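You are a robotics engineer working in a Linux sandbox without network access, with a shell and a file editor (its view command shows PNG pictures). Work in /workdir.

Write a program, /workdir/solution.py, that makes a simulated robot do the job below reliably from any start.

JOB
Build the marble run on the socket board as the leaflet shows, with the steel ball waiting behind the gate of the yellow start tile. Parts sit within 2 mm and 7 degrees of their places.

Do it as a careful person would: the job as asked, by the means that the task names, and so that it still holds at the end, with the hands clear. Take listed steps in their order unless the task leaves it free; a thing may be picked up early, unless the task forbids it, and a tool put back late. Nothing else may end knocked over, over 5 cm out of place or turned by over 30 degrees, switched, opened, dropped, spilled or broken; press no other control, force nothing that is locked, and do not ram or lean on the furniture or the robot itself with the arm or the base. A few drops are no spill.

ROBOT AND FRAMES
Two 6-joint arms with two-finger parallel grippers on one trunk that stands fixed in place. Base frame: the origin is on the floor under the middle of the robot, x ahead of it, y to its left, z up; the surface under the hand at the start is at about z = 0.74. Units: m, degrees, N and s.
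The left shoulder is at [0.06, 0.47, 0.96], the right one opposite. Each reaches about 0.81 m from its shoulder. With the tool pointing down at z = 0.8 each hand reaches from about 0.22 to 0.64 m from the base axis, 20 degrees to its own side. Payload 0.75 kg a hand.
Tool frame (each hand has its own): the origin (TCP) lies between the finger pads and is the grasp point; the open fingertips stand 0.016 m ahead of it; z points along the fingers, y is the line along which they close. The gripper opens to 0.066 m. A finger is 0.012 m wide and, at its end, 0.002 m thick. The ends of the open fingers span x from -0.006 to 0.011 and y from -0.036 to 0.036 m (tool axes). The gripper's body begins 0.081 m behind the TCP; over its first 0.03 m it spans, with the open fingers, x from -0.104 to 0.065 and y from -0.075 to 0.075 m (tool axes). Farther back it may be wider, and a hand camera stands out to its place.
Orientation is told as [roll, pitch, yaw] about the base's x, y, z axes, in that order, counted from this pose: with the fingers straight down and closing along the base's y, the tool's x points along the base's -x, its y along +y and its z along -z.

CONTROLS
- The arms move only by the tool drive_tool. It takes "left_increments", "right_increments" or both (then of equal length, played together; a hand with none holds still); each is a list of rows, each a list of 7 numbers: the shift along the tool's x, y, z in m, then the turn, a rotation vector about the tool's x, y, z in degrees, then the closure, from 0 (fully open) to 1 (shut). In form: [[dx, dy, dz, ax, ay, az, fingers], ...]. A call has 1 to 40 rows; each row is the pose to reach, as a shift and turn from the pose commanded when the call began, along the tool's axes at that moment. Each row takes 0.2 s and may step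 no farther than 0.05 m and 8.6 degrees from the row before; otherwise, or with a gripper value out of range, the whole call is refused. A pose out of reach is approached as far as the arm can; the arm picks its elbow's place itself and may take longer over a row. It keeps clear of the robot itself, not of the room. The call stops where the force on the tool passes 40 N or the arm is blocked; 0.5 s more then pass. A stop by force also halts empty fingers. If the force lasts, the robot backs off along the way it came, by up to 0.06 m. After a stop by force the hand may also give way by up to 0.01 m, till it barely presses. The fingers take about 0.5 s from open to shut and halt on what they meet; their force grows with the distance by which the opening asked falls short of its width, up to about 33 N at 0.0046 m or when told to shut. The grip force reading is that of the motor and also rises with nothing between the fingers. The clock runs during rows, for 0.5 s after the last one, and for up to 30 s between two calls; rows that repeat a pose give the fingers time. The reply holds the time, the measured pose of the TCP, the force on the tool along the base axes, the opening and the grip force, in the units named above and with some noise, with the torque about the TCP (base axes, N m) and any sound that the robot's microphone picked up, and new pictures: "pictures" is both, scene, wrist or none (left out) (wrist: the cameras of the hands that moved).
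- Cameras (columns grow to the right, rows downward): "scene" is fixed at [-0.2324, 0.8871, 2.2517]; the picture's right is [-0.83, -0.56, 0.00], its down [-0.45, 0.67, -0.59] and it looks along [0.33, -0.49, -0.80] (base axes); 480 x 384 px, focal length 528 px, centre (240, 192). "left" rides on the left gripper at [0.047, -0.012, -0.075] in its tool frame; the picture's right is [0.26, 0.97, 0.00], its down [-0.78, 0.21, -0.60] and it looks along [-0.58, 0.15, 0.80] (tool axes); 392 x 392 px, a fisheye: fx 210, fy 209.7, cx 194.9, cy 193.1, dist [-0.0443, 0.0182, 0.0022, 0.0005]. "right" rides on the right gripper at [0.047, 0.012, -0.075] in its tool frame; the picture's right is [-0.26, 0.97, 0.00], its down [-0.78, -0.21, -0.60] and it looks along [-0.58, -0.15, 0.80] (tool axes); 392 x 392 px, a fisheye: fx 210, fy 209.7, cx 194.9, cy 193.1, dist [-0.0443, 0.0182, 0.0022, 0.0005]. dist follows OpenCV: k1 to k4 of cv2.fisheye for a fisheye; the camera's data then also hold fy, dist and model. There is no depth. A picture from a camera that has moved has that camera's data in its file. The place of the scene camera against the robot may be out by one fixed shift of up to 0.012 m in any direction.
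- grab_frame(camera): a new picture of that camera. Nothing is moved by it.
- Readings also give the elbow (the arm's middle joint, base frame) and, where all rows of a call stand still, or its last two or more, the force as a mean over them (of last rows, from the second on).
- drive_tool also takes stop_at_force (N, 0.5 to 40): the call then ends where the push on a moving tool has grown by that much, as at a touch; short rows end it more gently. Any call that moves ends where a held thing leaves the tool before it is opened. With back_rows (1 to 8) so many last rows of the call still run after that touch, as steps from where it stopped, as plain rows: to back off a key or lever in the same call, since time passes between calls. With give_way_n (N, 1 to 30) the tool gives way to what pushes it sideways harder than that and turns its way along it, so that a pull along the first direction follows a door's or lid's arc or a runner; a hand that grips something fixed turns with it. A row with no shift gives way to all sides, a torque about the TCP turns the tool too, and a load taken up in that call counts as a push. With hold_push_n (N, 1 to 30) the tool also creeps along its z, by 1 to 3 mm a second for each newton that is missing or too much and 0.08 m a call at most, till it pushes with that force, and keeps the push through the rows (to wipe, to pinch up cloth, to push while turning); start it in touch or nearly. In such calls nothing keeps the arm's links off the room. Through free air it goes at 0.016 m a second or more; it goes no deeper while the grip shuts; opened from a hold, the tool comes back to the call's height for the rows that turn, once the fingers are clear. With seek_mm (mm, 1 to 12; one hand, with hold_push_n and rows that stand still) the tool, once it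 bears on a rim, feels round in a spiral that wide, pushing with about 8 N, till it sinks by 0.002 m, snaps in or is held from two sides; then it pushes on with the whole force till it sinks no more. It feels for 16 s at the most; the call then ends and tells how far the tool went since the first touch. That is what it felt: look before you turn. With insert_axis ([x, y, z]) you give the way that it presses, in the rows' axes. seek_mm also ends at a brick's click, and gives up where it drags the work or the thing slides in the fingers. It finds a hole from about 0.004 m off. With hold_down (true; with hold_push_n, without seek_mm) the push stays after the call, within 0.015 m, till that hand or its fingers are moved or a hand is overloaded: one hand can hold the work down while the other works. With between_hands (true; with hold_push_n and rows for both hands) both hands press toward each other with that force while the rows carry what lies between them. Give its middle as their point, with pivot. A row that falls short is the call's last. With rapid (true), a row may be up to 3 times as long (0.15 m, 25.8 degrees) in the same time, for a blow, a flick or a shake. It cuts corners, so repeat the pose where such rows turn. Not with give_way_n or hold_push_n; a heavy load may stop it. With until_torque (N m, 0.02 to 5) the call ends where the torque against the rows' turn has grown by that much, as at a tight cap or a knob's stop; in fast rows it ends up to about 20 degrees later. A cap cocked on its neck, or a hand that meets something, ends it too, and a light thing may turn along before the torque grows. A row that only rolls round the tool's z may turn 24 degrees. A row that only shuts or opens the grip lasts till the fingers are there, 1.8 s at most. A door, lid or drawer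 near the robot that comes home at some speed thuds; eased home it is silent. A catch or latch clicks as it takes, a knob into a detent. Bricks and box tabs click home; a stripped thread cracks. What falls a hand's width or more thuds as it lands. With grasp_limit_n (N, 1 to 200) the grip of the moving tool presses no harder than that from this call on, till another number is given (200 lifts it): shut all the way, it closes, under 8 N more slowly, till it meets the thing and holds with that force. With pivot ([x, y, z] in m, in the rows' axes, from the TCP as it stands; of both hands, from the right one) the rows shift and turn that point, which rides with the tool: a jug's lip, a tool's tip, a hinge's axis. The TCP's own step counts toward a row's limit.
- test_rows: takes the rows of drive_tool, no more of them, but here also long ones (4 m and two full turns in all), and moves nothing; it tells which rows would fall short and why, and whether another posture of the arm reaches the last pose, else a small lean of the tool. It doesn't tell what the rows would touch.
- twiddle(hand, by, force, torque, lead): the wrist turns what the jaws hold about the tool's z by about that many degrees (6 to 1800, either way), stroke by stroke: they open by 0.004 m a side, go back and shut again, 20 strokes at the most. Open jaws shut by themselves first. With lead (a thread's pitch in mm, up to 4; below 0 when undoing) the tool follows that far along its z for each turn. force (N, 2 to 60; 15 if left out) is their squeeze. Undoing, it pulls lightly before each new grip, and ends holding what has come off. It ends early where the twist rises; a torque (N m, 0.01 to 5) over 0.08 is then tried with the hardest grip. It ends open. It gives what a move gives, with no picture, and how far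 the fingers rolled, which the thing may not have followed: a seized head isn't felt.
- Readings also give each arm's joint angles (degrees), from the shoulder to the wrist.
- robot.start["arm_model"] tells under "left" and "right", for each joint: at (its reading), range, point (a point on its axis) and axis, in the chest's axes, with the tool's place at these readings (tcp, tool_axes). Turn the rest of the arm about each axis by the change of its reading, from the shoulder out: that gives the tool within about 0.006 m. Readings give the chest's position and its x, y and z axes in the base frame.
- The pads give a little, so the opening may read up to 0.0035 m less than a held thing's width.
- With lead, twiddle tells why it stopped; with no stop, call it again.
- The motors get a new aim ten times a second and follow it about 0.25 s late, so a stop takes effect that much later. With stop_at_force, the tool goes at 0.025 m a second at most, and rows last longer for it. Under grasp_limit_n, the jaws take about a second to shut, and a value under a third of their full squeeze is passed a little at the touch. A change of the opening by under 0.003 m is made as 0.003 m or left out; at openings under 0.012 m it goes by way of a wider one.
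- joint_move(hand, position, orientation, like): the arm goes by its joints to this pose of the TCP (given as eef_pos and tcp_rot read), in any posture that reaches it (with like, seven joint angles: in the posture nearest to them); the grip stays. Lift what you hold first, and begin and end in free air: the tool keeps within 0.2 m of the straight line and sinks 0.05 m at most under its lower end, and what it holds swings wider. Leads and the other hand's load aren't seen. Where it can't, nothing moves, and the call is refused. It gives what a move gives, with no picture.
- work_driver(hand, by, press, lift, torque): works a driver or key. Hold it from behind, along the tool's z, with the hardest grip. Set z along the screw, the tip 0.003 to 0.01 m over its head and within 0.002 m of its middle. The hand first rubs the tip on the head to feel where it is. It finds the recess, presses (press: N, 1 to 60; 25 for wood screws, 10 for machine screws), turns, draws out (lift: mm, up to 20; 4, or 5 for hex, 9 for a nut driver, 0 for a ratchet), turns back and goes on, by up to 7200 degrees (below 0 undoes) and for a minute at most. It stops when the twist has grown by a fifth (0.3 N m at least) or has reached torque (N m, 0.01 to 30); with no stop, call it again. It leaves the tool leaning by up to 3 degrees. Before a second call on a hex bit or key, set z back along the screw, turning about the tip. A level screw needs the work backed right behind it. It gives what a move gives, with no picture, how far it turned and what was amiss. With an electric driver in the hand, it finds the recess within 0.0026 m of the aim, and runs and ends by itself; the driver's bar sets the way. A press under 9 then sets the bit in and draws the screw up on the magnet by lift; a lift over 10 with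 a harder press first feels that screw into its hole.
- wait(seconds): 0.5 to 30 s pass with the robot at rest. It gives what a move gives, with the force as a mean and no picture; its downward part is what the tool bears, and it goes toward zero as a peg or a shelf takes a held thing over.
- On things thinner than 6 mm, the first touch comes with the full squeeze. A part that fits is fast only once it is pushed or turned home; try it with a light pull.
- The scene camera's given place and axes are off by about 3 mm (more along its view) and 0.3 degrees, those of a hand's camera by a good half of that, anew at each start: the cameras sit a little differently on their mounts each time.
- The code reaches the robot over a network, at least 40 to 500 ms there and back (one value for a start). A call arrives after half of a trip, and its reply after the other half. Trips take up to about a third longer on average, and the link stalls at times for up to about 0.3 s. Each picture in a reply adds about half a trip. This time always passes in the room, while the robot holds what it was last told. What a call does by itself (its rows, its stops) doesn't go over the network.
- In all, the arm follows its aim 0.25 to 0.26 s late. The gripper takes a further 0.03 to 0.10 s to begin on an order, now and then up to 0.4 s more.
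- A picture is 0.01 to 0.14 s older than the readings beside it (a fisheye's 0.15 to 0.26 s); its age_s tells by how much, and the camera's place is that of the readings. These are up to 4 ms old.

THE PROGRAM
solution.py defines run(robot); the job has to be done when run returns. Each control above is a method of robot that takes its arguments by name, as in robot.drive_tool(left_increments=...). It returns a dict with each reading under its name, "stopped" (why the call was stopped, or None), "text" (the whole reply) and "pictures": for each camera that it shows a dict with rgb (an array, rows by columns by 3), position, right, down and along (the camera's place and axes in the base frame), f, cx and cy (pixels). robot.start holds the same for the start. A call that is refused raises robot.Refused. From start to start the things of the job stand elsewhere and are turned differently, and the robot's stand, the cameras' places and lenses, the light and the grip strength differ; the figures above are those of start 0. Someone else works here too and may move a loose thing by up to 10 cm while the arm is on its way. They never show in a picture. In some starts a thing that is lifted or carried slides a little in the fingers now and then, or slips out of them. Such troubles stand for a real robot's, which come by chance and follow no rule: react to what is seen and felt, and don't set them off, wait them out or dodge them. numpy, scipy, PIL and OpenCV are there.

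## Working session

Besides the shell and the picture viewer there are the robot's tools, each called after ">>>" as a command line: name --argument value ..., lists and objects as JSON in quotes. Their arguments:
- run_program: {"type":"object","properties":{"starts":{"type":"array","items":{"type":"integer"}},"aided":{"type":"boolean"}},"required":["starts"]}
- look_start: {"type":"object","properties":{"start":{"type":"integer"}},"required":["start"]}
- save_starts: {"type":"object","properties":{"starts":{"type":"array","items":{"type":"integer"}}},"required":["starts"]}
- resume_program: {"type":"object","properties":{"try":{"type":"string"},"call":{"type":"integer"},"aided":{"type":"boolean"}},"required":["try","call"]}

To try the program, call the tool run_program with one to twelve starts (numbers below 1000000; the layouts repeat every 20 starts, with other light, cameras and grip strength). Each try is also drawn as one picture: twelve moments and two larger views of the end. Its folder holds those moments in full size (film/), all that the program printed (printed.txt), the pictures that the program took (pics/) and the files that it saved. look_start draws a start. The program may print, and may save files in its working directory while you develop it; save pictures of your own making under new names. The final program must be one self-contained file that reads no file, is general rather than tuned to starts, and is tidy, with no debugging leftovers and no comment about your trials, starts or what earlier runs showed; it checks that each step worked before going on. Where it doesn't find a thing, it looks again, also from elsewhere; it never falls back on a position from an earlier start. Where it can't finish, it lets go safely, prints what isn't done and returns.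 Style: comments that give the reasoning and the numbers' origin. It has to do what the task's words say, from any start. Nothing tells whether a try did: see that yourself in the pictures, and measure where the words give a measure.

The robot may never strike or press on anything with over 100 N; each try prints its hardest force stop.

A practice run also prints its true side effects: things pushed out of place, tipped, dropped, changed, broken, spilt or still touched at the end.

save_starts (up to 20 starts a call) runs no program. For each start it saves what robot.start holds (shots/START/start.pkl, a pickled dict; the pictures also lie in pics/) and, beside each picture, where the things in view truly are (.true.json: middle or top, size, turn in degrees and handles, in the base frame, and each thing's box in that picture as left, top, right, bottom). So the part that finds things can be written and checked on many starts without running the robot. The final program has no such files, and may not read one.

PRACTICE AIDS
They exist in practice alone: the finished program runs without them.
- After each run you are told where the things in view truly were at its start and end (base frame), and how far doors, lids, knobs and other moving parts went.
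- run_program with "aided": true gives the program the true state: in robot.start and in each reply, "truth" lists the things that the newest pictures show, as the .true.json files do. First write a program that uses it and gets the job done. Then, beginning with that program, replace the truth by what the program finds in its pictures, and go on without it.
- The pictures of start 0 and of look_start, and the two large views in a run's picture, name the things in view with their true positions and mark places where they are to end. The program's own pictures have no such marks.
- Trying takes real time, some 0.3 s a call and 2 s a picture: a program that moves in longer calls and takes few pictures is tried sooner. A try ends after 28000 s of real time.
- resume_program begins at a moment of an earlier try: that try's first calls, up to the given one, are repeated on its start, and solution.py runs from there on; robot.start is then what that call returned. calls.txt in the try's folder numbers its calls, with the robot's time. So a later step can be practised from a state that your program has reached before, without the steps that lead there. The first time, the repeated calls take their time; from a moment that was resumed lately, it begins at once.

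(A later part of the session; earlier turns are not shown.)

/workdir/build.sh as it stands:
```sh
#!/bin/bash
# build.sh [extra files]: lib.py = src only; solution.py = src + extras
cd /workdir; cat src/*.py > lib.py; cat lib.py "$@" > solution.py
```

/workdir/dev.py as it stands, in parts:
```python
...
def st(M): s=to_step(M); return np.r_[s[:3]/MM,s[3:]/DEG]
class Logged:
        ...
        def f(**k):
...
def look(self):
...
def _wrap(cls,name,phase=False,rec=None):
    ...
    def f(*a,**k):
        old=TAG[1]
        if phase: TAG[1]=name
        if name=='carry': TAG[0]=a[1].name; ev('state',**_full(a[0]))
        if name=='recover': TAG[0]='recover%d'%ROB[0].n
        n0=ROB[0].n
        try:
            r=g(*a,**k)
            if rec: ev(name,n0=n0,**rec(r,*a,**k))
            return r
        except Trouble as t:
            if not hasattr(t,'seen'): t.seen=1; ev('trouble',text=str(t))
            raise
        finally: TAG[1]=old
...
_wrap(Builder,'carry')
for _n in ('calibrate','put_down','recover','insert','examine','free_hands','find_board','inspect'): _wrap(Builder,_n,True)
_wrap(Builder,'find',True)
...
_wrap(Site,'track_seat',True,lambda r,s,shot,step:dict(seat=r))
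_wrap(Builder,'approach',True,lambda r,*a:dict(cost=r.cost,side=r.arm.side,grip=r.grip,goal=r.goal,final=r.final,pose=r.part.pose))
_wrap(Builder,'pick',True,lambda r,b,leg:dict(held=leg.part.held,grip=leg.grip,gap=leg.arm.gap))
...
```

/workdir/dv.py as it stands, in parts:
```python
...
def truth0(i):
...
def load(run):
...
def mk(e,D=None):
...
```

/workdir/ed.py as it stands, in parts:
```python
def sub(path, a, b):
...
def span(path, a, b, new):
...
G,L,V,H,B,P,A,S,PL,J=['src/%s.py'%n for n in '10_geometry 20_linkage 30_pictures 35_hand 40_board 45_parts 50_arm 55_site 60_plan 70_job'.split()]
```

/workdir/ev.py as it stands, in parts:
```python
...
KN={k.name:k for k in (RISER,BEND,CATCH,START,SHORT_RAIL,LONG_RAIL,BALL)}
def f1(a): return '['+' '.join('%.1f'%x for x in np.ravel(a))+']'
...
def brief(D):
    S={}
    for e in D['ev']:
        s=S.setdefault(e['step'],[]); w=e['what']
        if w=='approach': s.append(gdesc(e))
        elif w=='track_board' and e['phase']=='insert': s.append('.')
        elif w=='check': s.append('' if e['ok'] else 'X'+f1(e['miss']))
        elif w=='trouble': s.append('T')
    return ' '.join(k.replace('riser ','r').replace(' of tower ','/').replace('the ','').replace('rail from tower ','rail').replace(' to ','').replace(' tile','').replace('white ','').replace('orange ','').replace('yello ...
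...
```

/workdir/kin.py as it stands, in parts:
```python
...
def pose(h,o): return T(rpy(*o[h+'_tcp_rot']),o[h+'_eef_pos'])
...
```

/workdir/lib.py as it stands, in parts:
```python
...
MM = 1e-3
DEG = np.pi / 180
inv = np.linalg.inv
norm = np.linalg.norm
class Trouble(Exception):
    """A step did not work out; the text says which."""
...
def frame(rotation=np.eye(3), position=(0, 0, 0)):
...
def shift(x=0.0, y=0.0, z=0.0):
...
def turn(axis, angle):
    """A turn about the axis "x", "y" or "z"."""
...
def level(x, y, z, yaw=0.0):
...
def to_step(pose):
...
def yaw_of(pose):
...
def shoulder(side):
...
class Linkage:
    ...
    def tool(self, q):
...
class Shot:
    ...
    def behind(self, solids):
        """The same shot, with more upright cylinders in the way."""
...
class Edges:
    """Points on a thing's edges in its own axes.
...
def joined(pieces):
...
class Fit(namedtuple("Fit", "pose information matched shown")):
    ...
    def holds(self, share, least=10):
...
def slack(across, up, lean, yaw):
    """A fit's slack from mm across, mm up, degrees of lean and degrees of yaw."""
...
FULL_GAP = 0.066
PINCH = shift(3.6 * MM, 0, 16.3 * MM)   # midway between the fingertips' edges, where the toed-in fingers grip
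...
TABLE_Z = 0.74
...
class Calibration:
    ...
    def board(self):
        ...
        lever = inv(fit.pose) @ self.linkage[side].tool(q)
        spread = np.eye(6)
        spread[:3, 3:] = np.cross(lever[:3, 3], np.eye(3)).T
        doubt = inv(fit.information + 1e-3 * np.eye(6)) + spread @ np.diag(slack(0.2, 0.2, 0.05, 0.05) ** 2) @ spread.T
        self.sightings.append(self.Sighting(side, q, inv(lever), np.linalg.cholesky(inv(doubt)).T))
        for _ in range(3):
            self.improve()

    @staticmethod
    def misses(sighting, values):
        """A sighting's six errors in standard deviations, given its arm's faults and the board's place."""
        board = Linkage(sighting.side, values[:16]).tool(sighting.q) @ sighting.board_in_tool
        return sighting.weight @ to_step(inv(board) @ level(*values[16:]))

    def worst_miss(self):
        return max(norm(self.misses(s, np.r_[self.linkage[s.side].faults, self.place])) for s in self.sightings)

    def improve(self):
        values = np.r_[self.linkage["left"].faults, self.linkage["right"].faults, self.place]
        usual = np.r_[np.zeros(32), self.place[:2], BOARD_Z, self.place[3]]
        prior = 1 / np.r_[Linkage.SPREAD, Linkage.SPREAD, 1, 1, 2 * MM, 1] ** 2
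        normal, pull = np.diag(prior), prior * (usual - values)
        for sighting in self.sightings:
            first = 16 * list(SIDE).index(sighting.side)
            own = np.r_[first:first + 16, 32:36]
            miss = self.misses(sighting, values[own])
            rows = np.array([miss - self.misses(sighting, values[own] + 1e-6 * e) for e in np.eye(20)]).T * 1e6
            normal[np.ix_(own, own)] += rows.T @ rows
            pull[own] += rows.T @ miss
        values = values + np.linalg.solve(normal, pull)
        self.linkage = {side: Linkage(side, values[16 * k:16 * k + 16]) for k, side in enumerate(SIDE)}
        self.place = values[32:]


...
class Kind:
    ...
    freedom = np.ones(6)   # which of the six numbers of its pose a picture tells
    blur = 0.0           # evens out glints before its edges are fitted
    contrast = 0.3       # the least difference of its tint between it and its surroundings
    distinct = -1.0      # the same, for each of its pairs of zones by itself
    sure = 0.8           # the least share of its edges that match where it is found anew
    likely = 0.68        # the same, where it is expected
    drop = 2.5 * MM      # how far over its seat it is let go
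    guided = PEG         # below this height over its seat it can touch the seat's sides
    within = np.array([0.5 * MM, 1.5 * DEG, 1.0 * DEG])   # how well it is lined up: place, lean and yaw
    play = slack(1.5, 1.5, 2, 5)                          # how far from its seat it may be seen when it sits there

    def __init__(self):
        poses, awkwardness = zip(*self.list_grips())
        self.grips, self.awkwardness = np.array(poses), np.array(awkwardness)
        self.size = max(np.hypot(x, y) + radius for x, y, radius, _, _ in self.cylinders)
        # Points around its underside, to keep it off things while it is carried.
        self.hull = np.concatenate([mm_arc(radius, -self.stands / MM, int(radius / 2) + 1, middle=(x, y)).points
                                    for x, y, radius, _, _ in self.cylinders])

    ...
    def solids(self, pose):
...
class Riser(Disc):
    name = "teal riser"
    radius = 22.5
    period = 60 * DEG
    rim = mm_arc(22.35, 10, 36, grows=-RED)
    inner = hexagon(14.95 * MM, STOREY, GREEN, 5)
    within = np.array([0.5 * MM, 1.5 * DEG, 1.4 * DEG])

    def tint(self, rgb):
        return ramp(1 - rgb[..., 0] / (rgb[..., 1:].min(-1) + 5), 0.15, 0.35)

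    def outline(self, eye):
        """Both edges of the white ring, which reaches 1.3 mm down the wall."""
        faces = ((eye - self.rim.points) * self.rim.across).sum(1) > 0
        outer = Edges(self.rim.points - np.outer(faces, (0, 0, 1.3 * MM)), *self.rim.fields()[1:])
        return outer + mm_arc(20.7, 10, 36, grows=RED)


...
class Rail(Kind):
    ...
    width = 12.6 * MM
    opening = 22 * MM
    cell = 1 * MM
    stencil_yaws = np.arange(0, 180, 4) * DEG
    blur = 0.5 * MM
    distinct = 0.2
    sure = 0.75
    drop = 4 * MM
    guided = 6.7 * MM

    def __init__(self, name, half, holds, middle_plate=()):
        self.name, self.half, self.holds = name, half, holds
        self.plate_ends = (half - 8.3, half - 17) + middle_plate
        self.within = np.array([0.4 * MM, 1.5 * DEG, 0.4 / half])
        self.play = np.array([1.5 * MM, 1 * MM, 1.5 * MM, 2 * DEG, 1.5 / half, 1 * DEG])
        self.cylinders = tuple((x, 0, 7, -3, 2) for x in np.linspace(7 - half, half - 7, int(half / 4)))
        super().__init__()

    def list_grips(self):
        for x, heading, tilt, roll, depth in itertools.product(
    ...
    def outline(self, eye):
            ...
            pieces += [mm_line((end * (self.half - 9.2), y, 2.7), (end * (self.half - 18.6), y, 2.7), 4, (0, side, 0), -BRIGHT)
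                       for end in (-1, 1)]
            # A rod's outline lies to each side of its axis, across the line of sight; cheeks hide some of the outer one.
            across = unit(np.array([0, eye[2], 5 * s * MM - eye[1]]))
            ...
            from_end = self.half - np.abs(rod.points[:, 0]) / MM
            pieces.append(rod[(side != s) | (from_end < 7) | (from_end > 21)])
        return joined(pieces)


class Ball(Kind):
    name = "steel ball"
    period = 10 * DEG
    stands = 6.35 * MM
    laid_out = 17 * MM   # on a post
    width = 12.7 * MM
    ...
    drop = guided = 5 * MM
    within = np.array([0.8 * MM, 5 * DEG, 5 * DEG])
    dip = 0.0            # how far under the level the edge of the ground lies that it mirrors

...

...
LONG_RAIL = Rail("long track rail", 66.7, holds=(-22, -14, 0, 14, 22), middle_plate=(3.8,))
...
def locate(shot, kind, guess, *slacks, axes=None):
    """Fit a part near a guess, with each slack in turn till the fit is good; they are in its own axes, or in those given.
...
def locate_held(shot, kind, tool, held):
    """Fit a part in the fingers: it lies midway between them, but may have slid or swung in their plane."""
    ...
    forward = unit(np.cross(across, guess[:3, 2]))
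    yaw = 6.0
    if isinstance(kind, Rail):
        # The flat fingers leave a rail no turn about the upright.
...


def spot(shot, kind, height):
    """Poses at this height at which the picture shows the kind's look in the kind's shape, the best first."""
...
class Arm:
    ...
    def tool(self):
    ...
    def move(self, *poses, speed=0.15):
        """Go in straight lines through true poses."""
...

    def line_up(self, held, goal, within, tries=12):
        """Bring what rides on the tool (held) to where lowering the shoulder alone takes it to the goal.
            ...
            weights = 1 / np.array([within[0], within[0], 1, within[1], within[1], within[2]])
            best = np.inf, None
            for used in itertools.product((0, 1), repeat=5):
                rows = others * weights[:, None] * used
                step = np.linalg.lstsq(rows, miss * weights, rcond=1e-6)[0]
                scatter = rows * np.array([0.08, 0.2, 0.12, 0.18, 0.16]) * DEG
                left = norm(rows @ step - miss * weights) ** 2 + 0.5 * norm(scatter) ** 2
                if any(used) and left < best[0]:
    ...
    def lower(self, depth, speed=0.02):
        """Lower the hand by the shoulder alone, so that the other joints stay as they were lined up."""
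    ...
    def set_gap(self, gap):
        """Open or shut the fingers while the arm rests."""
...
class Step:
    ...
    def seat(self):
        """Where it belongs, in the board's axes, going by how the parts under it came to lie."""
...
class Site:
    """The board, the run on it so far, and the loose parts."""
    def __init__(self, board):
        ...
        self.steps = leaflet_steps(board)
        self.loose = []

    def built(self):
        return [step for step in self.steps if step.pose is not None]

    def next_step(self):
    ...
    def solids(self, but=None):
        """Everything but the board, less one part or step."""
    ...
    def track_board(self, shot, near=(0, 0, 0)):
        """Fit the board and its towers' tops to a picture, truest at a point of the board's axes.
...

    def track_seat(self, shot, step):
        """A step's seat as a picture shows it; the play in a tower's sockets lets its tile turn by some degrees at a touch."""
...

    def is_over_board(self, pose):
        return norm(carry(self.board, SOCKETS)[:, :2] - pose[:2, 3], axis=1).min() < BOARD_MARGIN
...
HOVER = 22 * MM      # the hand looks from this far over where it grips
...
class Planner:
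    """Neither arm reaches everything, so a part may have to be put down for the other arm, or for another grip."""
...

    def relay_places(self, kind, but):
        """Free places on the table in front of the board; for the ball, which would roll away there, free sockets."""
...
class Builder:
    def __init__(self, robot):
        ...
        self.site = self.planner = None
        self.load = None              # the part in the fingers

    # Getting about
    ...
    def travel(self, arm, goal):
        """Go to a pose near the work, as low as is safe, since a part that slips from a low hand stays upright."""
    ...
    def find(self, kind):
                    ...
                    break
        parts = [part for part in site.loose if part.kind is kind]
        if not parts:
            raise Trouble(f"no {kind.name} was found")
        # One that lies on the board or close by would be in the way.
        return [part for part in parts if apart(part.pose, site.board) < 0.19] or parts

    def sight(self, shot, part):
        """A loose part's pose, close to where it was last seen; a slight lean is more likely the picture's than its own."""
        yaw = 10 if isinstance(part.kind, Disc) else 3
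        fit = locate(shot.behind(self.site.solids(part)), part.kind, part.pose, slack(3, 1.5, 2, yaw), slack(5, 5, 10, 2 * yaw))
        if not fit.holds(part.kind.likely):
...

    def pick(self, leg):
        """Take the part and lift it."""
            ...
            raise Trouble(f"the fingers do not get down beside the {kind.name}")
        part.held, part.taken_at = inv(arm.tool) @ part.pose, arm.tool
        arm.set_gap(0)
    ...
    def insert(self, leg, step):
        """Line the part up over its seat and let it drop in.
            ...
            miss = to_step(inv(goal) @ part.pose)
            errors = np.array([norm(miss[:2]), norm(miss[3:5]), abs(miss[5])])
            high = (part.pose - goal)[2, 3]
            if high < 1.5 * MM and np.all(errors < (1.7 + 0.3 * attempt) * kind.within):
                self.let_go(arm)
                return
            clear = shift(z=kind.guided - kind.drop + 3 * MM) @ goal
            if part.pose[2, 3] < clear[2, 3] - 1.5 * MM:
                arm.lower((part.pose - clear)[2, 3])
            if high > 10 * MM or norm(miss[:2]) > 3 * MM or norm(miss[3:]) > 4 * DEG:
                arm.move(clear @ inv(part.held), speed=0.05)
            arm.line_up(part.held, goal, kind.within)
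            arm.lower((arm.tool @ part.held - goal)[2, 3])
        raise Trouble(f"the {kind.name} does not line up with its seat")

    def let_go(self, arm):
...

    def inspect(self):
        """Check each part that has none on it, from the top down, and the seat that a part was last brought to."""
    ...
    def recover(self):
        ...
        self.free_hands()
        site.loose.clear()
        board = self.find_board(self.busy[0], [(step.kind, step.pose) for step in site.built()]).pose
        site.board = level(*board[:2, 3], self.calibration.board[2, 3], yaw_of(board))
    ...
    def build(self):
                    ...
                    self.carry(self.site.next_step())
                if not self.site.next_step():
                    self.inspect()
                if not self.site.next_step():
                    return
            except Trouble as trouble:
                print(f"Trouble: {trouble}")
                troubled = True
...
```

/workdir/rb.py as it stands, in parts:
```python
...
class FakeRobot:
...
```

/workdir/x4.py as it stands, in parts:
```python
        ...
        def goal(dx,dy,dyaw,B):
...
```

View /workdir/v/a.png

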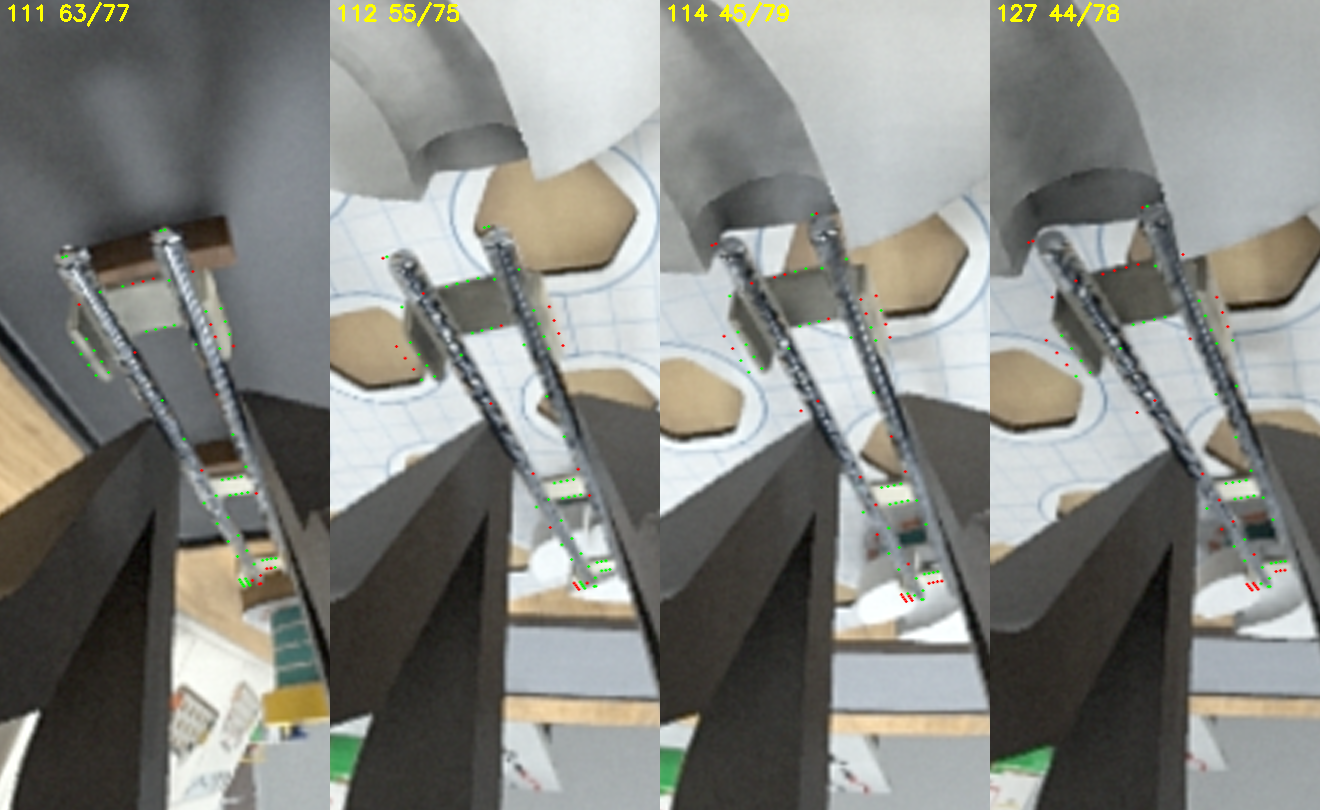

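```bash
cd /workdir && export OMP_NUM_THREADS=1 OPENBLAS_NUM_THREADS=1 && cat > t21.py <<'E'
# held rails: each later picture refitted from the estimate of the first held picture
from ev import *
import lib
def series():
    for r in sorted(glob.glob('runs/01*')):
        try: D=load(r[5:])
        except Exception: continue
        cur=None
        for e in D['ev']:
            if e['what']=='locate' and 'rail' in e['kind']:
                if e['phase']=='pick':
                    if cur and len(cur[2])>1: yield cur
                    cur=(r[5:],KN[e['kind']],[D['shots'][e['shot']]],inv(D['shots'][e['shot']]['tool'])@e['guess'])
                elif e['phase'] in('insert','put_down') and cur: cur[2].append(D['shots'][e['shot']])
        if cur and len(cur[2])>1: yield cur
def variant(kind,mode):
    k=copy.copy(kind)
    def outline(eye,k=kind):
        E=k.outline(eye); g=np.array(E.grows); ch=g.any(1)
        if mode=='any': g[ch]=0
        if mode=='none': return E[~ch]
        return Edges(E.points,E.along,E.across,g)
    k.outline=outline; k.looks=lambda:[k]
    return k
if __name__=='__main__':
    S=list(series()); print(len(S),sum(len(s[2]) for s in S))
    for mode in sys.argv[1:]:
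        rows=[];first=[]
        for r,kind,shots,held in S:
            k=variant(kind,mode); s=mk(shots[0]); f=locate_held(s,k,s.tool,held); h=inv(s.tool)@f.pose; first.append(np.r_[st(inv(held)@h),f.matched/f.shown])
            for e in shots[1:]:
                s=mk(e); f=locate_held(s,k,s.tool,h); rows.append(np.r_[st(inv(h)@inv(s.tool)@f.pose),f.matched/f.shown,kind is LONG_RAIL])
        rows=np.array(rows); first=np.array(first)
        print(mode,'first rms',f1(np.sqrt((first[:,:6]**2).mean(0))),'mean',f1(first[:,:6].mean(0)),'share %.2f'%first[:,6].mean())
        for L in (0,1):
            R=rows[rows[:,7]==L]; print('  long' if L else '  short',len(R),'rms',f1(np.sqrt((R[:,:6]**2).mean(0))),'max',f1(np.abs(R[:,:6]).max(0)),'share min %.2f 10%% %.2f mean %.2f'%(R[:,6].min(),np.percentile(R[:,6],10),R[:,6].mean()))
E
timeout 560 python3 t21.py same any none
```

```text
22 91
same first rms [0.5 0.2 1.1 1.1 1.0 0.2] mean [-0.2 0.1 0.9 -0.4 0.2 -0.1] share 0.79
  short 37 rms [0.5 0.3 1.0 1.9 2.8 0.3] max [1.8 0.8 3.2 5.1 8.0 1.0] share min 0.51 10% 0.64 mean 0.72
  long 32 rms [1.4 0.2 0.9 1.4 2.2 0.3] max [3.7 0.5 2.2 4.8 6.5 0.5] share min 0.56 10% 0.59 mean 0.71
any first rms [0.6 0.2 1.6 1.0 1.5 0.2] mean [-0.3 0.2 1.1 -0.2 0.4 -0.1] share 0.78
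  short 37 rms [0.5 0.3 1.3 1.3 3.8 0.4] max [1.9 0.6 4.0 3.2 11.5 1.1] share min 0.48 10% 0.63 mean 0.73
  long 32 rms [1.4 0.2 0.8 1.1 2.3 0.2] max [4.2 0.8 2.5 2.3 6.4 0.5] share min 0.55 10% 0.60 mean 0.72
none first rms [0.5 0.2 1.4 0.6 1.1 0.1] mean [-0.2 0.1 0.9 0.1 0.3 0.0] share 0.77
  short 37 rms [0.6 0.3 1.3 0.8 3.5 0.4] max [1.5 0.6 3.3 1.9 11.0 2.0] share min 0.61 10% 0.65 mean 0.75
  long 32 rms [0.9 0.2 0.6 1.2 2.3 0.2] max [2.4 0.5 1.6 2.8 6.4 0.5] share min 0.65 10% 0.67 mean 0.78
```

```bash
cd /workdir && export OMP_NUM_THREADS=1 OPENBLAS_NUM_THREADS=1 && cat > t22.py <<'E'
from t21 import *
for r,kind,shots,held in series():
    if r<'012': continue
    print(r,kind.name[:5],'tilt %.0f'%np.degrees(np.arccos(-shots[0]['tool'][2,2])))
    for mode in sys.argv[1:]:
        k=variant(kind,mode); out=[]; h=held
        for i,e in enumerate(shots[:5]):
            s=mk(e); f=locate_held(s,k,s.tool,h); d=st(inv(held)@inv(s.tool)@f.pose); out.append('%s%.0f%%'%(f1(d[[0,2,3,4]]),100*f.matched/f.shown))
            if i==0: h=inv(s.tool)@f.pose
        print('   ',mode.ljust(4),' '.join(out))
E
timeout 560 python3 t22.py same none
```

```text
012_start25 long  tilt 15
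    same [-0.1 1.3 -0.1 0.3]78% [-0.4 1.7 0.7 0.6]71% [-0.4 1.6 0.7 0.7]75% [-0.4 1.4 -0.2 0.9]86%
    none [-0.1 1.3 0.1 0.3]77% [-0.5 2.0 0.0 1.0]74% [-0.6 1.9 -0.4 1.3]78% [-0.5 1.7 -0.0 1.2]89%
012_start25 short tilt 5
    same [0.5 -0.2 -0.4 -0.3]71% [-0.5 1.3 -0.3 0.7]77%
    none [0.1 0.8 -0.1 0.4]73% [0.2 0.1 0.2 -0.3]74%
013_start25 short tilt 7
    same [-0.3 0.6 -2.2 1.4]84% [0.2 -0.6 -5.1 -0.1]65% [-0.0 -0.2 -3.9 0.5]76% [0.2 -0.7 -4.7 0.4]73%
    none [0.2 -0.4 -0.8 0.2]79% [-1.1 -1.4 -0.3 11.2]68% [0.8 -2.5 -1.3 -1.6]90% [0.8 -2.4 -2.1 -1.2]85%
013_start25 short tilt 1
    same [0.1 0.8 1.2 -1.9]73% [0.0 1.0 2.3 -0.6]66% [-0.5 1.9 0.2 -0.8]69% [-0.2 1.4 1.8 -0.3]79%
    none [-0.2 2.0 0.4 -0.6]74% [0.2 0.6 0.1 -0.9]77% [-0.8 2.9 -1.3 0.5]71% [-0.2 1.5 0.3 -0.5]72%
015_start46 short tilt 11
    same [-0.3 1.1 -0.9 0.0]76% [-0.1 -0.3 1.9 -1.5]74% [-0.4 0.3 1.7 -0.3]59%
    none [-0.3 1.3 0.2 0.8]82% [0.1 -0.1 -0.4 3.1]74% [0.1 -1.1 1.8 -1.1]65%
015_start46 long  tilt 35
    same [-0.8 1.3 -1.5 0.3]82% [-3.1 2.3 -2.9 0.8]73% [-4.5 3.5 -2.8 -0.1]61% [-3.2 3.4 -1.4 -1.6]60%
    none [-1.1 1.5 0.2 0.4]69% [-0.9 1.1 2.3 -0.1]83% [-3.5 3.1 0.4 -0.7]66% [-0.6 2.0 2.1 -2.4]73%
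015_start46 long  tilt 40
    same [-1.4 0.7 -1.9 0.2]69% [-3.0 1.2 -1.9 0.6]66% [-3.3 1.9 -0.9 -0.8]61%
    none [-1.2 0.5 -0.0 0.0]64% [-1.0 0.3 0.8 -0.8]83% [-3.0 1.6 1.9 -1.3]67%
015_start46 long  tilt 40
    same [-1.1 1.6 -2.0 0.3]74% [-2.1 1.9 -2.5 0.4]64% [-2.8 2.6 -1.1 -0.9]58% [-2.6 2.6 -2.0 -1.1]62% [-3.3 2.9 -0.6 -1.1]57%
    none [-0.9 1.5 0.2 0.2]78% [0.1 0.9 1.8 -1.2]78% [-2.8 2.6 1.4 -1.1]65% [-2.5 2.6 -0.7 -1.1]69% [-2.2 2.3 2.6 -1.7]66%
015_start46 short tilt 5
    same [0.2 -0.0 1.1 -0.8]90% [0.0 -0.2 0.8 -0.0]81%
    none [-0.1 0.7 -0.5 -0.1]76% [-0.0 0.0 -0.2 0.2]79%
015_start46 short tilt 10
    same [0.0 0.9 0.8 0.9]92% [0.5 1.6 1.8 0.8]63% [-0.3 0.7 0.2 1.0]78% [-0.3 0.5 0.1 1.9]75% [0.1 1.3 -0.6 0.1]78%
    none [0.2 1.4 0.4 0.4]92% [-0.2 0.3 0.1 1.8]72% [-0.2 0.8 0.7 0.8]69% [-0.5 0.0 -0.7 2.4]72% [-0.8 -0.7 -0.7 2.2]67%
015_start47 long  tilt 30
    same [-0.4 0.6 -0.3 0.5]75% [-2.2 1.6 -0.9 0.8]61% [-2.6 2.1 -5.1 1.6]63% [-1.7 1.6 -2.2 1.1]56% [-1.3 1.4 -4.2 0.6]59%
    none [0.2 0.2 1.3 0.1]77% [-0.5 0.5 2.1 0.1]85% [0.5 0.1 3.3 0.1]82% [2.3 -0.8 4.1 -1.2]79% [1.6 -0.4 0.3 -0.7]74%
015_start47 short tilt 0
    same [0.4 -0.0 -0.1 -0.9]84% [0.3 -0.4 -0.2 -0.3]68% [0.4 -0.3 -0.1 -1.3]82% [0.4 -0.5 -0.2 -1.3]79%
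    none [0.6 -0.6 -0.8 -1.7]72% [0.8 -2.6 -1.3 -1.8]68% [0.5 -0.8 -1.4 -2.0]72% [0.6 -1.2 0.1 -2.4]64%
015_start47 short tilt 1
    same [-0.4 1.2 0.3 -1.6]79% [-0.4 0.8 1.9 -1.6]90%
    none [-0.3 0.7 0.1 -1.9]72% [-0.5 1.2 0.0 -1.0]84%
015_start47 short tilt 10
    same [-0.3 0.3 -0.4 -0.8]90% [-0.8 1.1 0.3 0.4]69% [-0.5 1.1 0.9 -0.5]65%
    none [-0.4 0.5 -0.8 -0.7]81% [-0.5 0.6 -1.2 -0.2]73% [0.6 -1.6 -2.0 -0.6]66%
```

```bash
cd /workdir && export OMP_NUM_THREADS=1 OPENBLAS_NUM_THREADS=1 && cat > t22.py <<'E'
from t21 import *
import lib
def held_fit(shot,kind,tool,held,loose):
    old=lib.locate
    lib.locate=lambda s,k,g,*a,**kw: old(s,k,g,loose,**kw)
    try: return lib.locate_held(shot,kind,tool,held)
    finally: lib.locate=old
TIGHT=np.array([0.25*MM,0.25*MM,0.25*MM,1*DEG,0.25*DEG,0.2*DEG]); WIDE=np.array([3*MM,0.25*MM,3*MM,2*DEG,4*DEG,0.2*DEG])
for r in sorted(glob.glob('runs/01[2-9]*')):
    D=load(r[5:]); out=[]
    for e in D['ev']:
        if e['what']!='locate' or 'rail' not in e['kind']: continue
        kind=KN[e['kind']]; s=mk(D['shots'][e['shot']])
        if e['phase']=='approach':
            f=locate(s.behind(e['blocks']),kind,e['guess'],slack(3,1.5,0.4,3)); pre=level(*f.pose[:3,3],yaw_of(f.pose)); old=e['fit'][0]
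            out.append('\n%s %s pre %d/%d (was %d) %s z=%.1f'%(r[5:],kind.name[:5],f.matched,f.shown,e['fit'][2],f1(st(inv(old)@f.pose)),(pre[2,3]-TABLE_Z)*1e3))
        elif e['phase'] in('pick','insert','put_down'):
            if e['phase']=='pick': h=h0=inv(s.tool)@e['guess']@inv(level(*old[:3,3],yaw_of(old)))@pre; out.append('\n    ')
            t=held_fit(s,kind,s.tool,h,TIGHT); w=held_fit(s,kind,s.tool,h,WIDE); h=inv(s.tool)@t.pose
            out.append('%s%d,%d/%d'%(f1(st(inv(h0)@h)[[0,2,4]]),t.matched,w.matched,t.shown))
    print(' '.join(out))
E
timeout 560 python3 t22.py
```

```text
012_start25 long  pre 83/104 (was 84) [0.0 -0.0 -0.0 -0.2 -0.0 0.0] z=15.8 
     [0.0 0.9 -0.0]70,68/89 [-0.2 1.2 0.2]67,66/88 [-0.3 1.3 0.4]67,68/89 [-0.4 1.3 0.6]76,73/87 
012_start25 short pre 69/76 (was 68) [-0.0 0.0 0.0 -0.1 0.1 -0.0] z=16.3 
     [0.2 0.1 -0.0]47,47/62 [0.1 0.2 -0.0]49,50/62 
012_start25 short pre 60/76 (was 63) [-0.2 -0.2 0.6 -2.7 0.4 0.1] z=6.6 
012_start25 short pre 63/72 (was 62) [-0.1 -0.0 0.4 -0.7 0.5 0.0] z=7.4 
012_start25 short pre 55/66 (was 54) [0.2 0.0 -0.5 -1.5 -0.5 0.2] z=6.8 
012_start25 short pre 60/72 (was 66) [-0.1 -0.1 0.2 -2.1 -0.0 0.0] z=7.4

013_start25 short pre 61/76 (was 69) [-0.3 -0.3 1.0 -9.2 1.5 0.1] z=6.6 
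     [0.0 -0.5 0.3]50,54/63 [0.0 -0.5 0.4]39,39/63 [0.1 -0.8 0.6]48,48/63 [0.2 -0.9 0.7]42,47/63 
013_start25 short pre 67/76 (was 68) [-0.1 0.1 0.5 0.2 0.9 -0.1] z=16.2 
     [0.2 0.1 -0.2]40,48/63 [0.2 0.3 -0.4]45,43/62 [0.1 0.5 -0.5]39,42/62 [0.0 0.6 -0.6]49,48/62



015_start46 short pre 73/76 (was 74) [0.0 0.1 0.4 0.7 1.0 -0.2] z=18.4 
     [-0.2 0.2 -0.0]50,48/63 [-0.1 0.1 -0.1]46,50/62 [-0.1 -0.3 -0.0]41,45/63 
015_start46 long  pre 82/104 (was 82) [-0.0 0.0 0.1 0.6 0.0 -0.0] z=17.5 
     [0.3 0.7 -0.2]55,62/77 [0.2 0.6 -0.2]48,55/77 [0.2 1.3 -0.9]40,47/81 [-0.0 1.9 -1.8]39,48/79 
015_start46 long  pre 78/104 (was 77) [0.0 0.0 -0.0 0.0 -0.0 0.0] z=18.0 
     [-0.1 0.1 -0.1]52,53/77 [-0.3 0.0 -0.3]46,52/77 [-0.2 0.6 -0.7]34,47/77 
015_start46 long  pre 84/104 (was 86) [0.0 -0.0 -0.0 -0.3 -0.0 -0.0] z=17.7 
     [0.3 0.9 -0.1]58,60/78 [0.4 0.9 -0.3]47,51/77 [0.4 1.4 -0.8]42,45/79 [0.4 1.6 -1.1]40,50/80 [0.0 1.5 -1.6]37,45/78 
015_start46 short pre 65/76 (was 65) [-0.1 0.0 0.3 -0.5 0.5 -0.1] z=17.7 
     [0.1 0.1 -0.2]53,56/62 [0.0 -0.2 -0.1]51,51/63 
015_start46 short pre 65/76 (was 65) [0.3 0.1 0.7 0.9 -0.9 0.1] z=7.5 
     [-0.2 0.4 0.4]53,58/63 [-0.0 0.6 0.7]40,40/63 [-0.3 0.5 0.6]50,51/63 [-0.2 0.5 0.9]46,47/63 [-0.3 0.4 0.6]47,49/63 [-0.3 0.4 0.7]47,50/63

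015_start47 long  pre 82/100 (was 83) [0.1 -0.1 -0.2 -1.6 -0.1 0.0] z=12.2 
     [0.1 0.3 0.1]58,58/79 [-0.2 0.4 -0.1]49,48/79 [0.1 0.4 0.2]48,50/80 [0.3 0.5 0.1]49,44/81 [0.3 0.5 -0.1]49,46/79 [0.3 0.5 -0.0]50,51/80 
015_start47 short pre 67/76 (was 67) [0.1 -0.1 -0.3 -1.9 -0.2 0.0] z=13.2 
     [0.3 0.3 -0.3]53,53/63 [0.2 0.2 -0.2]42,41/62 [0.2 0.3 -0.4]50,51/62 [0.2 0.3 -0.5]49,49/62 
015_start47 short pre 69/76 (was 69) [-0.1 0.0 0.3 -0.3 0.5 -0.1] z=13.3 
     [-0.1 0.3 -0.3]48,50/63 [-0.4 0.6 -0.7]57,56/62 
015_start47 short pre 67/76 (was 66) [-0.1 -0.0 0.4 1.3 0.6 0.2] z=3.2 
     [-0.3 0.0 -0.3]55,55/61 [-0.3 0.1 -0.2]43,42/61 [-0.2 0.4 -0.4]38,39/61
```

```bash
cd /workdir && export OMP_NUM_THREADS=1 OPENBLAS_NUM_THREADS=1 && sed -e 's/t=held_fit(s,kind,/t=held_fit(s,variant(kind,"none"),/; s/w=held_fit(s,kind,/w=held_fit(s,variant(kind,"none"),/' t22.py > t23.py && timeout 560 python3 t23.py | grep -v pre | grep .
```

```text
     [0.0 0.8 -0.2]45,51/65 [-0.2 1.1 0.1]50,49/64 [-0.3 1.2 0.3]49,49/65 [-0.4 1.4 0.7]59,59/63 
     [0.3 0.3 -0.1]27,27/37 [0.2 0.2 -0.1]30,28/38 
     [0.0 -0.5 0.4]29,31/39 [0.1 -0.5 0.4]24,26/38 [0.2 -0.9 0.6]28,34/39 [0.2 -1.1 0.7]27,32/39 
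     [0.1 0.2 -0.1]23,26/39 [0.1 0.4 -0.3]30,30/39 [0.1 0.6 -0.5]27,26/39 [-0.0 0.7 -0.6]29,29/39
     [-0.2 0.1 -0.0]31,32/39 [-0.2 -0.1 0.0]28,28/39 [-0.1 -0.3 0.1]30,25/39 
     [0.3 0.7 -0.2]38,36/52 [-0.1 0.5 -0.4]43,44/53 [-0.0 1.2 -1.2]44,47/57 [-0.2 1.8 -2.2]43,45/56 
     [-0.0 0.0 -0.3]38,36/53 [-0.3 0.0 -0.7]35,41/53 [-0.4 0.5 -1.7]40,38/56 
     [0.3 0.9 -0.1]44,42/53 [-0.2 0.8 -0.8]45,42/53 [-0.1 1.4 -1.5]42,34/55 [-0.1 1.6 -1.9]41,35/55 [-0.1 1.5 -2.0]42,38/54 
     [0.1 0.2 -0.2]33,29/38 [-0.0 0.0 -0.1]27,30/38 
     [-0.1 0.5 0.4]34,37/39 [-0.0 0.6 0.6]27,29/39 [-0.3 0.6 0.5]28,28/39 [-0.2 0.7 0.7]27,28/39 [-0.1 0.5 0.5]26,26/39 [-0.2 0.6 0.6]26,25/39
     [0.3 0.2 -0.0]44,42/56 [0.0 0.2 -0.1]44,48/55 [0.3 0.3 0.1]44,44/55 [0.4 0.4 0.0]43,44/56 [0.3 0.4 -0.2]46,42/57 [0.4 0.4 -0.2]46,44/57 
     [0.3 0.3 -0.2]29,28/39 [0.2 0.1 -0.2]28,25/38 [0.2 0.3 -0.4]27,29/39 [0.0 0.5 -0.6]25,28/38 
     [0.0 0.3 -0.2]29,28/39 [-0.4 0.7 -0.6]32,33/38 
     [-0.3 0.1 -0.2]30,30/37 [-0.3 0.1 -0.2]27,27/37 [-0.2 0.3 -0.4]22,24/37
```

```bash
cd /workdir && export OMP_NUM_THREADS=1 OPENBLAS_NUM_THREADS=1 && cat ed.py && python3 - <<'E'
from ed import *
# tolerances as six numbers
sub(P,'''    within = np.array([0.5 * MM, 1.5 * DEG, 1.0 * DEG])   # how well it is lined up: place, lean and yaw
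    play = slack(1.5, 1.5, 2, 5)                          # how far from its seat it may be seen when it sits there
''','''    within = slack(0.5, 1.5, 1.5, 1)   # how well it is lined up before that
    play = slack(1.5, 1.5, 2, 5)       # how far from its seat it may be seen when it sits there
''')
sub(P,"    within = np.array([0.5 * MM, 1.5 * DEG, 1.4 * DEG])\n","    within = slack(0.5, 1.5, 1.5, 1.3)\n")
sub(P,"        self.within = np.array([0.4 * MM, 1.5 * DEG, 0.4 / half])\n",
      "        self.within = np.array([0.8 * MM, 0.5 * MM, 3 * MM, 3 * DEG, 1.5 / half, 0.5 / half])\n")
sub(P,"    within = np.array([0.8 * MM, 5 * DEG, 5 * DEG])\n","    within = slack(0.8, 2, 5, 5)\n")
# rails without cheeks
sub(P,'''    guided = 6.7 * MM

''','''    guided = 6.7 * MM
    cheek_ends = (-1, 1)   # the ends whose cheeks are brighter than the ground

''')
sub(P,"                       for end in (-1, 1)]\n","                       for end in self.cheek_ends]\n")
sub(P,'''            pieces.append(rod[(side != s) | (from_end < 7) | (from_end > 21)])
        return joined(pieces)
''','''            pieces.append(rod[(side != s) | (from_end < 7) | (from_end > 21)])
        return joined(pieces)

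    def looks(self):
        """Over the white board the cheeks may be darker than the ground."""
        shaded = copy.copy(self)
        shaded.cheek_ends = ()
        return [self, shaded]
''')
span(P,'''    yaw = 6.0
''','''def spot(''','''    slacks = [np.array([3 * MM, 0.25 * MM, 3 * MM, 2 * DEG, 4 * DEG, 6 * DEG])]
    if isinstance(kind, Rail):
        # The flat fingers leave a rail no turn about the upright.
        along, slacks[0][5] = forward * np.sign(forward @ guess[:3, 0]), 0.2 * DEG
        guess[:3, :3] = np.array([along, np.cross(guess[:3, 2], along), guess[:3, 2]]).T
        # Its distance and slope were seen better while it lay level, so those are kept if they will do.
        slacks.insert(0, np.array([0.25 * MM, 0.25 * MM, 0.25 * MM, 1 * DEG, 0.25 * DEG, 0.2 * DEG]))
    guess[:3, 3] -= across * (across @ (guess - pinch)[:3, 3])
    axes = frame(np.array([forward, across, np.cross(forward, across)]).T, pinch[:3, 3])
    return locate(shot, kind, guess, *slacks, axes=axes)


''')
span(A,'''    def line_up(''','''            best = np.inf, None''','''    def line_up(self, held, goal, within, above, tries=12):
        """Bring what rides on the tool (held) to where lowering the shoulder alone takes it to the goal.

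        The joints move in jerks of about 0.2 degrees.  That is 2 mm from the shoulder
        but 0.6 mm from the wrist, so the wrist is nudged till a jerk lands well.  This is
        done so far above the goal that nothing is touched; within is in the goal's axes.
        """
        heading = turn("z", -np.arctan2(goal[1, 0], goal[0, 0]))[:3, :3]
        weights = np.delete(np.kron(np.eye(2), heading) / within[:, None], 2, 0)
        for number in range(tries):
            now = self.tool @ held
            lever = self.lever(now[:3, 3])
            miss = np.r_[(goal - now)[:3, 3], to_step(goal @ inv(now))[3:]]
            high = -miss[2]
            # Whatever changes the height will be made up for by the shoulder.
            levelled = weights @ (np.eye(6) - np.outer(lever[:, 1] / lever[2, 1], np.eye(6)[2]))
            miss, others = levelled @ miss, levelled @ np.delete(lever, 1, 1)
            if norm(miss) < 1.35 + 0.05 * number:
                return True
            if high < above - 1.2 * MM:
                self.lower(high - above - 0.5 * MM)
                continue
''')
sub(A,'''                rows = others * weights[:, None] * used
                step = np.linalg.lstsq(rows, miss * weights, rcond=1e-6)[0]''','''                rows = others * used
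                step = np.linalg.lstsq(rows, miss, rcond=1e-6)[0]''')
sub(A,"norm(rows @ step - miss * weights) ** 2","norm(rows @ step - miss) ** 2")
sub(J,"slack(3, 1.5, 2, yaw), slack(5, 5, 10, 2 * yaw))","slack(3, 1.5, lean, yaw), slack(5, 5, 10, 2 * yaw))")
sub(J,"        yaw = 10 if isinstance(part.kind, Disc) else 3\n","        lean, yaw = (2, 10) if isinstance(part.kind, Disc) else (0.5, 3)\n")
span(J,'''    def pick(self, leg):''','''        part.held, part.taken_at =''','''    @staticmethod
    def straddle(arm, kind, grip):
        """Bring the open fingers down beside a part."""
        # Just over the part the fingers are centred, so that neither comes down on it.
        entry = shift(z=11 * MM) @ grip
        arm.move(entry, speed=0.06)
        if np.abs(to_step(inv(entry @ PINCH) @ arm.tool @ PINCH)[:2]).max() > 1.3 * MM:
            arm.line_up(PINCH, entry @ PINCH, slack(0.8, 1, 3, 3), -1 * MM, tries=5)
        arm.move(grip, speed=0.04)
        for _ in range(2):
            high = (arm.tool @ PINCH - grip @ PINCH)[2, 3]
            if abs(high) > 1.0 * MM:
                arm.lower(high)
        if (arm.tool @ PINCH - grip @ PINCH)[2, 3] > 4 * MM:
            raise Trouble(f"the fingers do not get down beside the {kind.name}")

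    def pick(self, leg):
        """Take the part and lift it."""
        part, arm, kind = leg.part, leg.arm, leg.part.kind
        self.straddle(arm, kind, part.pose @ leg.grip)
''')
span(J,'''            errors = np.array([norm(miss[:2])''','''        raise Trouble(f"the {kind.name} does not line up''','''            high = (part.pose - goal)[2, 3]
            if high < kind.within[2] and norm(np.delete(miss / kind.within, 2)) < 2 + 0.3 * attempt:
                self.let_go(arm)
                return
            above = kind.guided - kind.drop + 3.5 * MM
            if high > 10 * MM or norm(miss[:2]) > 4 * MM or norm(miss[3:]) > 6 * DEG:
                if high < above:
                    arm.lower(high - above)
                arm.move(shift(z=above) @ goal @ inv(part.held), speed=0.05)
            arm.line_up(part.held, goal, kind.within, above)
            arm.lower((arm.tool @ part.held - goal)[2, 3])
''')
sub(J,'''    def inspect(self):''','''    def straighten(self, step):
        """Look at a tile, and turn it back if a rail has twisted it; each socket of its tower has 4 degrees of play."""
        site, kind = self.site, step.kind
        arm, grip = self.planner.grip_in_place(step)
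        arm.closure = 1 - kind.opening / FULL_GAP
        for attempt in range(4):
            self.travel(arm, shift(z=HOVER) @ site.board @ step.pose @ grip)
            shot = arm.look()
            site.track_board(shot, step.pose[:3, 3])
            seen = site.track_tile(shot, step, slack(1, 0.3, 0.3, 5))
            twist = yaw_of(inv(step.nominal) @ step.pose)
            if not seen or abs(twist) < (3.5 + 0.7 * attempt) * DEG:
                return
            if attempt < 3:
                tile = site.board @ step.pose
                self.straddle(arm, kind, tile @ grip)
                arm.set_gap(0)
                arm.move(tile @ turn("z", -twist) @ inv(tile) @ arm.tool, speed=0.02)
                arm.set_gap(kind.opening)
                arm.move(shift(z=HOVER) @ arm.tool, speed=0.05)
                step.pose = step.pose @ turn("z", -twist)
        print(f"{step.name}: it stays twisted by {twist / DEG:.0f} degrees")

    def inspect(self):''')
sub(J,'''                if not self.site.next_step():
                    self.inspect()
''','''                if not self.site.next_step():
                    for step in self.site.steps:
                        if isinstance(step.kind, Tile):
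                            self.straighten(step)
                    self.inspect()
''')
span(S,'''    def track_seat(''','''    def is_over_board''','''    def track_tile(self, shot, step, *slacks):
        """Note how a built tile has shifted and turned in its tower's play; False if the picture doesn't tell."""
        fit = locate(shot.behind(self.solids(but=step)), step.kind, self.board @ step.pose, *slacks)
        if not fit.holds(0.82, 33):
            return False
        moved = inv(self.board @ step.pose) @ fit.pose
        step.pose = step.pose @ level(*moved[:2, 3], 0, yaw_of(moved))
        return True

    def track_seat(self, shot, step):
        """A step's seat as a picture shows it."""
        self.track_board(shot, step.seat()[:3, 3])
        for under in step.rests_on:
            if isinstance(under.kind, Tile):
                self.track_tile(shot, under, slack(0.15, 0.1, 0.1, 0.5), slack(1, 0.1, 0.1, 2.5))
        return self.board @ step.seat()

''')
sub(PL,'''    def relay_places(''','''    def grip_in_place(self, step):
        """The arm and the grip that suit a built part best."""
        pose = self.site.board @ step.pose
        costs = np.array([self.costs(arm, step.kind, pose, step) for arm in self.arms])
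        arm, grip = np.unravel_index(np.argmin(costs), costs.shape)
        return (self.arms[arm], step.kind.grips[grip]) if np.isfinite(costs.min()) else None

    def relay_places(''')
E
./build.sh dev.py; cat > t24.py <<'E'
from rb import *
def desc(tool,arm):
    z=tool[:3,2]; return '%s%2.0f'%(arm.side[0].upper(),np.degrees(np.arccos(-z[2])))
for i in range(20):
    T=[t for t in truth0(i) if 'board' in t['name']][0]
    b=Builder(FakeRobot()); b.site=S=Site(level(T['centre'][0],T['centre'][1],0.756,T['yaw']*DEG)); b.planner=P=Planner(S,b.arms)
    for x in S.steps: x.pose=x.seat()
    out=[]
    for x in sorted(S.steps,key=lambda x:x.name[-1]):
        if isinstance(x.kind,Tile):
            g=P.grip_in_place(x); out.append(desc(S.board@x.pose@g[1],g[0]) if g else ' - ')
    print(i,' '.join(out),end=' | ')
E
timeout 500 python3 t24.py
```

```text
def sub(path, a, b):
    path='/workdir/'+path; s=open(path).read(); assert s.count(a)==1,(path,a,s.count(a)); open(path,'w').write(s.replace(a,b))
def span(path, a, b, new):
    path='/workdir/'+path; s=open(path).read(); i=s.index(a); j=s.index(b,i) if b else len(s); open(path,'w').write(s[:i]+new+s[j:])
G,L,V,H,B,P,A,S,PL,J=['src/%s.py'%n for n in '10_geometry 20_linkage 30_pictures 35_hand 40_board 45_parts 50_arm 55_site 60_plan 70_job'.split()]
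0 L 0 L15 R20 R 0 | 1 L 0 L30 R25 R 0 | 2 L 0 L25 R30 R 0 | 3 L 0 L20 R45 R15 | 4 L 0 L 5 R30 R 0 | 5 L 0 L10 R 0 R 0 | 6 R30 R15 L 0 L 0 | 7 L 0 L15 R20 R 0 | 8 L 0 L10 R30 R 5 | 9 L 0 L15 R 5 R 0 | 10 L 0 L15 R30 R 0 | 11 L 0 L10 R 5 R 0 | 12 L 0 L 0 R20 R 0 | 13 L 0 L15 R 5 R 0 | 14 L 0 L25 R30 R 0 | 15 L 0 L 0 R10 R 0 | 16 L 0 L 0 R30 R 0 | 17 L 0 L25 R10 R 0 | 18 L 0 L 0 R25 R 0 | 19 L 0 L10 R15 R 0 | 
```

```bash
cd /workdir && export OMP_NUM_THREADS=1 OPENBLAS_NUM_THREADS=1 && python3 - <<'E'
from ed import *
sub(PL,'''        return (self.arms[arm], step.kind.grips[grip]) if np.isfinite(costs.min()) else None
''','''        if not np.isfinite(costs.min()):
            raise Trouble(f"no arm can get at {step.name}")
        return self.arms[arm], step.kind.grips[grip]
''')
sub(S,"        self.loose = []\n\n","        self.loose = []\n        self.doubtful = []   # parts that were loose before a trouble\n\n")
sub(J,'''        parts = [part for part in site.loose if part.kind is kind]
        if not parts:
            raise Trouble(f"no {kind.name} was found")
''','''        parts = [part for part in site.loose if part.kind is kind]
        if not parts:
            # What doesn't show from high up may yet show from close by.
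            parts = [part for part in site.doubtful if part.kind is kind][-1:]
            site.loose += parts
        if not parts:
            raise Trouble(f"no {kind.name} was found")
''')
sub(J,"        site.loose.clear()\n","        site.doubtful, site.loose = site.doubtful + site.loose, []\n")
sub(J,'''            self.load = None
            arm.set_gap(min(''','''            if self.load:
                self.load.pose, self.load = self.load.taken_at @ self.load.held, None
            arm.set_gap(min(''')
sub('dev.py',"'find_board','inspect')","'find_board','inspect','straighten')")
sub('dev.py',"        if name=='recover':","        if name=='straighten': TAG[0]='str'+a[1].name[-1]\n        if name=='inspect' and TAG[0][:3]=='str': TAG[0]='final'\n        if name=='recover':")
sub('dev.py',"_wrap(Builder,'approach'","_wrap(Site,'track_tile',False,lambda r,s,shot,step,*a:dict(ok=r,name=step.name,twist=yaw_of(inv(step.nominal)@step.pose)/DEG))\n_wrap(Builder,'approach'")
sub('ev.py',"        elif w=='track_board' and e['phase']=='insert': s.append('.')","        elif w=='locate' and e['phase']=='insert' or w=='track_seat' and 'ball' in e['step'] and e['phase']=='track_seat' and 0: s.append('.')\n        elif w=='track_tile' and e['phase']=='straighten': s.append('%+.1f%s'%(e['twist'],'' if e['ok'] else '?'))")
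E
./build.sh dev.py; python3 res.py 015_start46 'ball' && ./build.sh dev.py resume.py
```

```text
call 603 the ball behind the gate
```

>>> resume_program --try "015_start46" --call 603

```text
start 46: the program ran to its end; ended at 1049 s after 76 calls; force stops 0; side effects: none; picture: runs/016_start46/film.png
truly, at the start (base frame, m): socket board middle [0.498, 0.093, 0.748], turned 99.0 degrees; teal riser middle [0.352, 0.459, 0.75], turned -83.0 degrees; teal riser middle [0.352, 0.371, 0.75], turned -101.0 degrees; teal riser middle [0.427, 0.445, 0.75], turned -82.0 degrees; teal riser middle [0.424, 0.371, 0.75], turned -87.0 degrees; teal riser middle [0.496, 0.459, 0.75], turned -106.0 degrees; teal riser middle [0.496, 0.371, 0.75], turned -78.0 degrees; teal riser middle [0.572, 0.488, 0.751], turned 134.0 degrees; teal riser middle [0.581, 0.389, 0.75], turned -115.0 degrees; yellow start tile middle [0.366, -0.303, 0.754], turned -16.0 degrees; white bend tile middle [0.462, -0.197, 0.751], turned 74.0 degrees; white bend tile middle [0.458, -0.323, 0.751], turned -165.0 degrees; orange catch tile middle [0.368, -0.195, 0.751], turned -126.0 degrees; short track rail middle [0.53, -0.201, 0.754], turned -91.0 degrees; long track rail middle [0.575, -0.254, 0.754], turned -91.0 degrees; short track rail middle [0.528, -0.305, 0.754], turned -91.0 degrees
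truly, at the end (base frame, m): socket board middle [0.497, 0.093, 0.748], turned 99.0 degrees; teal riser middle [0.432, 0.174, 0.76], turned 37.0 degrees; teal riser middle [0.571, -0.047, 0.76], turned -21.0 degrees; teal riser middle [0.571, -0.048, 0.78], turned -82.0 degrees; teal riser middle [0.571, -0.048, 0.77], turned -81.0 degrees; teal riser middle [0.572, -0.048, 0.79], turned -22.0 degrees; teal riser middle [0.46, -0.004, 0.77], turned -81.0 degrees; teal riser middle [0.46, -0.004, 0.76], turned 99.0 degrees; teal riser middle [0.46, -0.005, 0.78], turned -141.0 degrees; yellow start tile middle [0.572, -0.048, 0.803], turned 160.0 degrees; white bend tile middle [0.432, 0.174, 0.77], turned -141.0 degrees; white bend tile middle [0.46, -0.005, 0.79], turned -81.0 degrees; orange catch tile middle [0.526, 0.249, 0.76], turned 40.0 degrees; short track rail middle [0.516, -0.027, 0.796], turned -21.0 degrees; long track rail middle [0.446, 0.086, 0.781], turned -81.0 degrees; short track rail middle [0.48, 0.212, 0.766], turned -143.0 degrees
clock 1049 calls 679 shots 17
```

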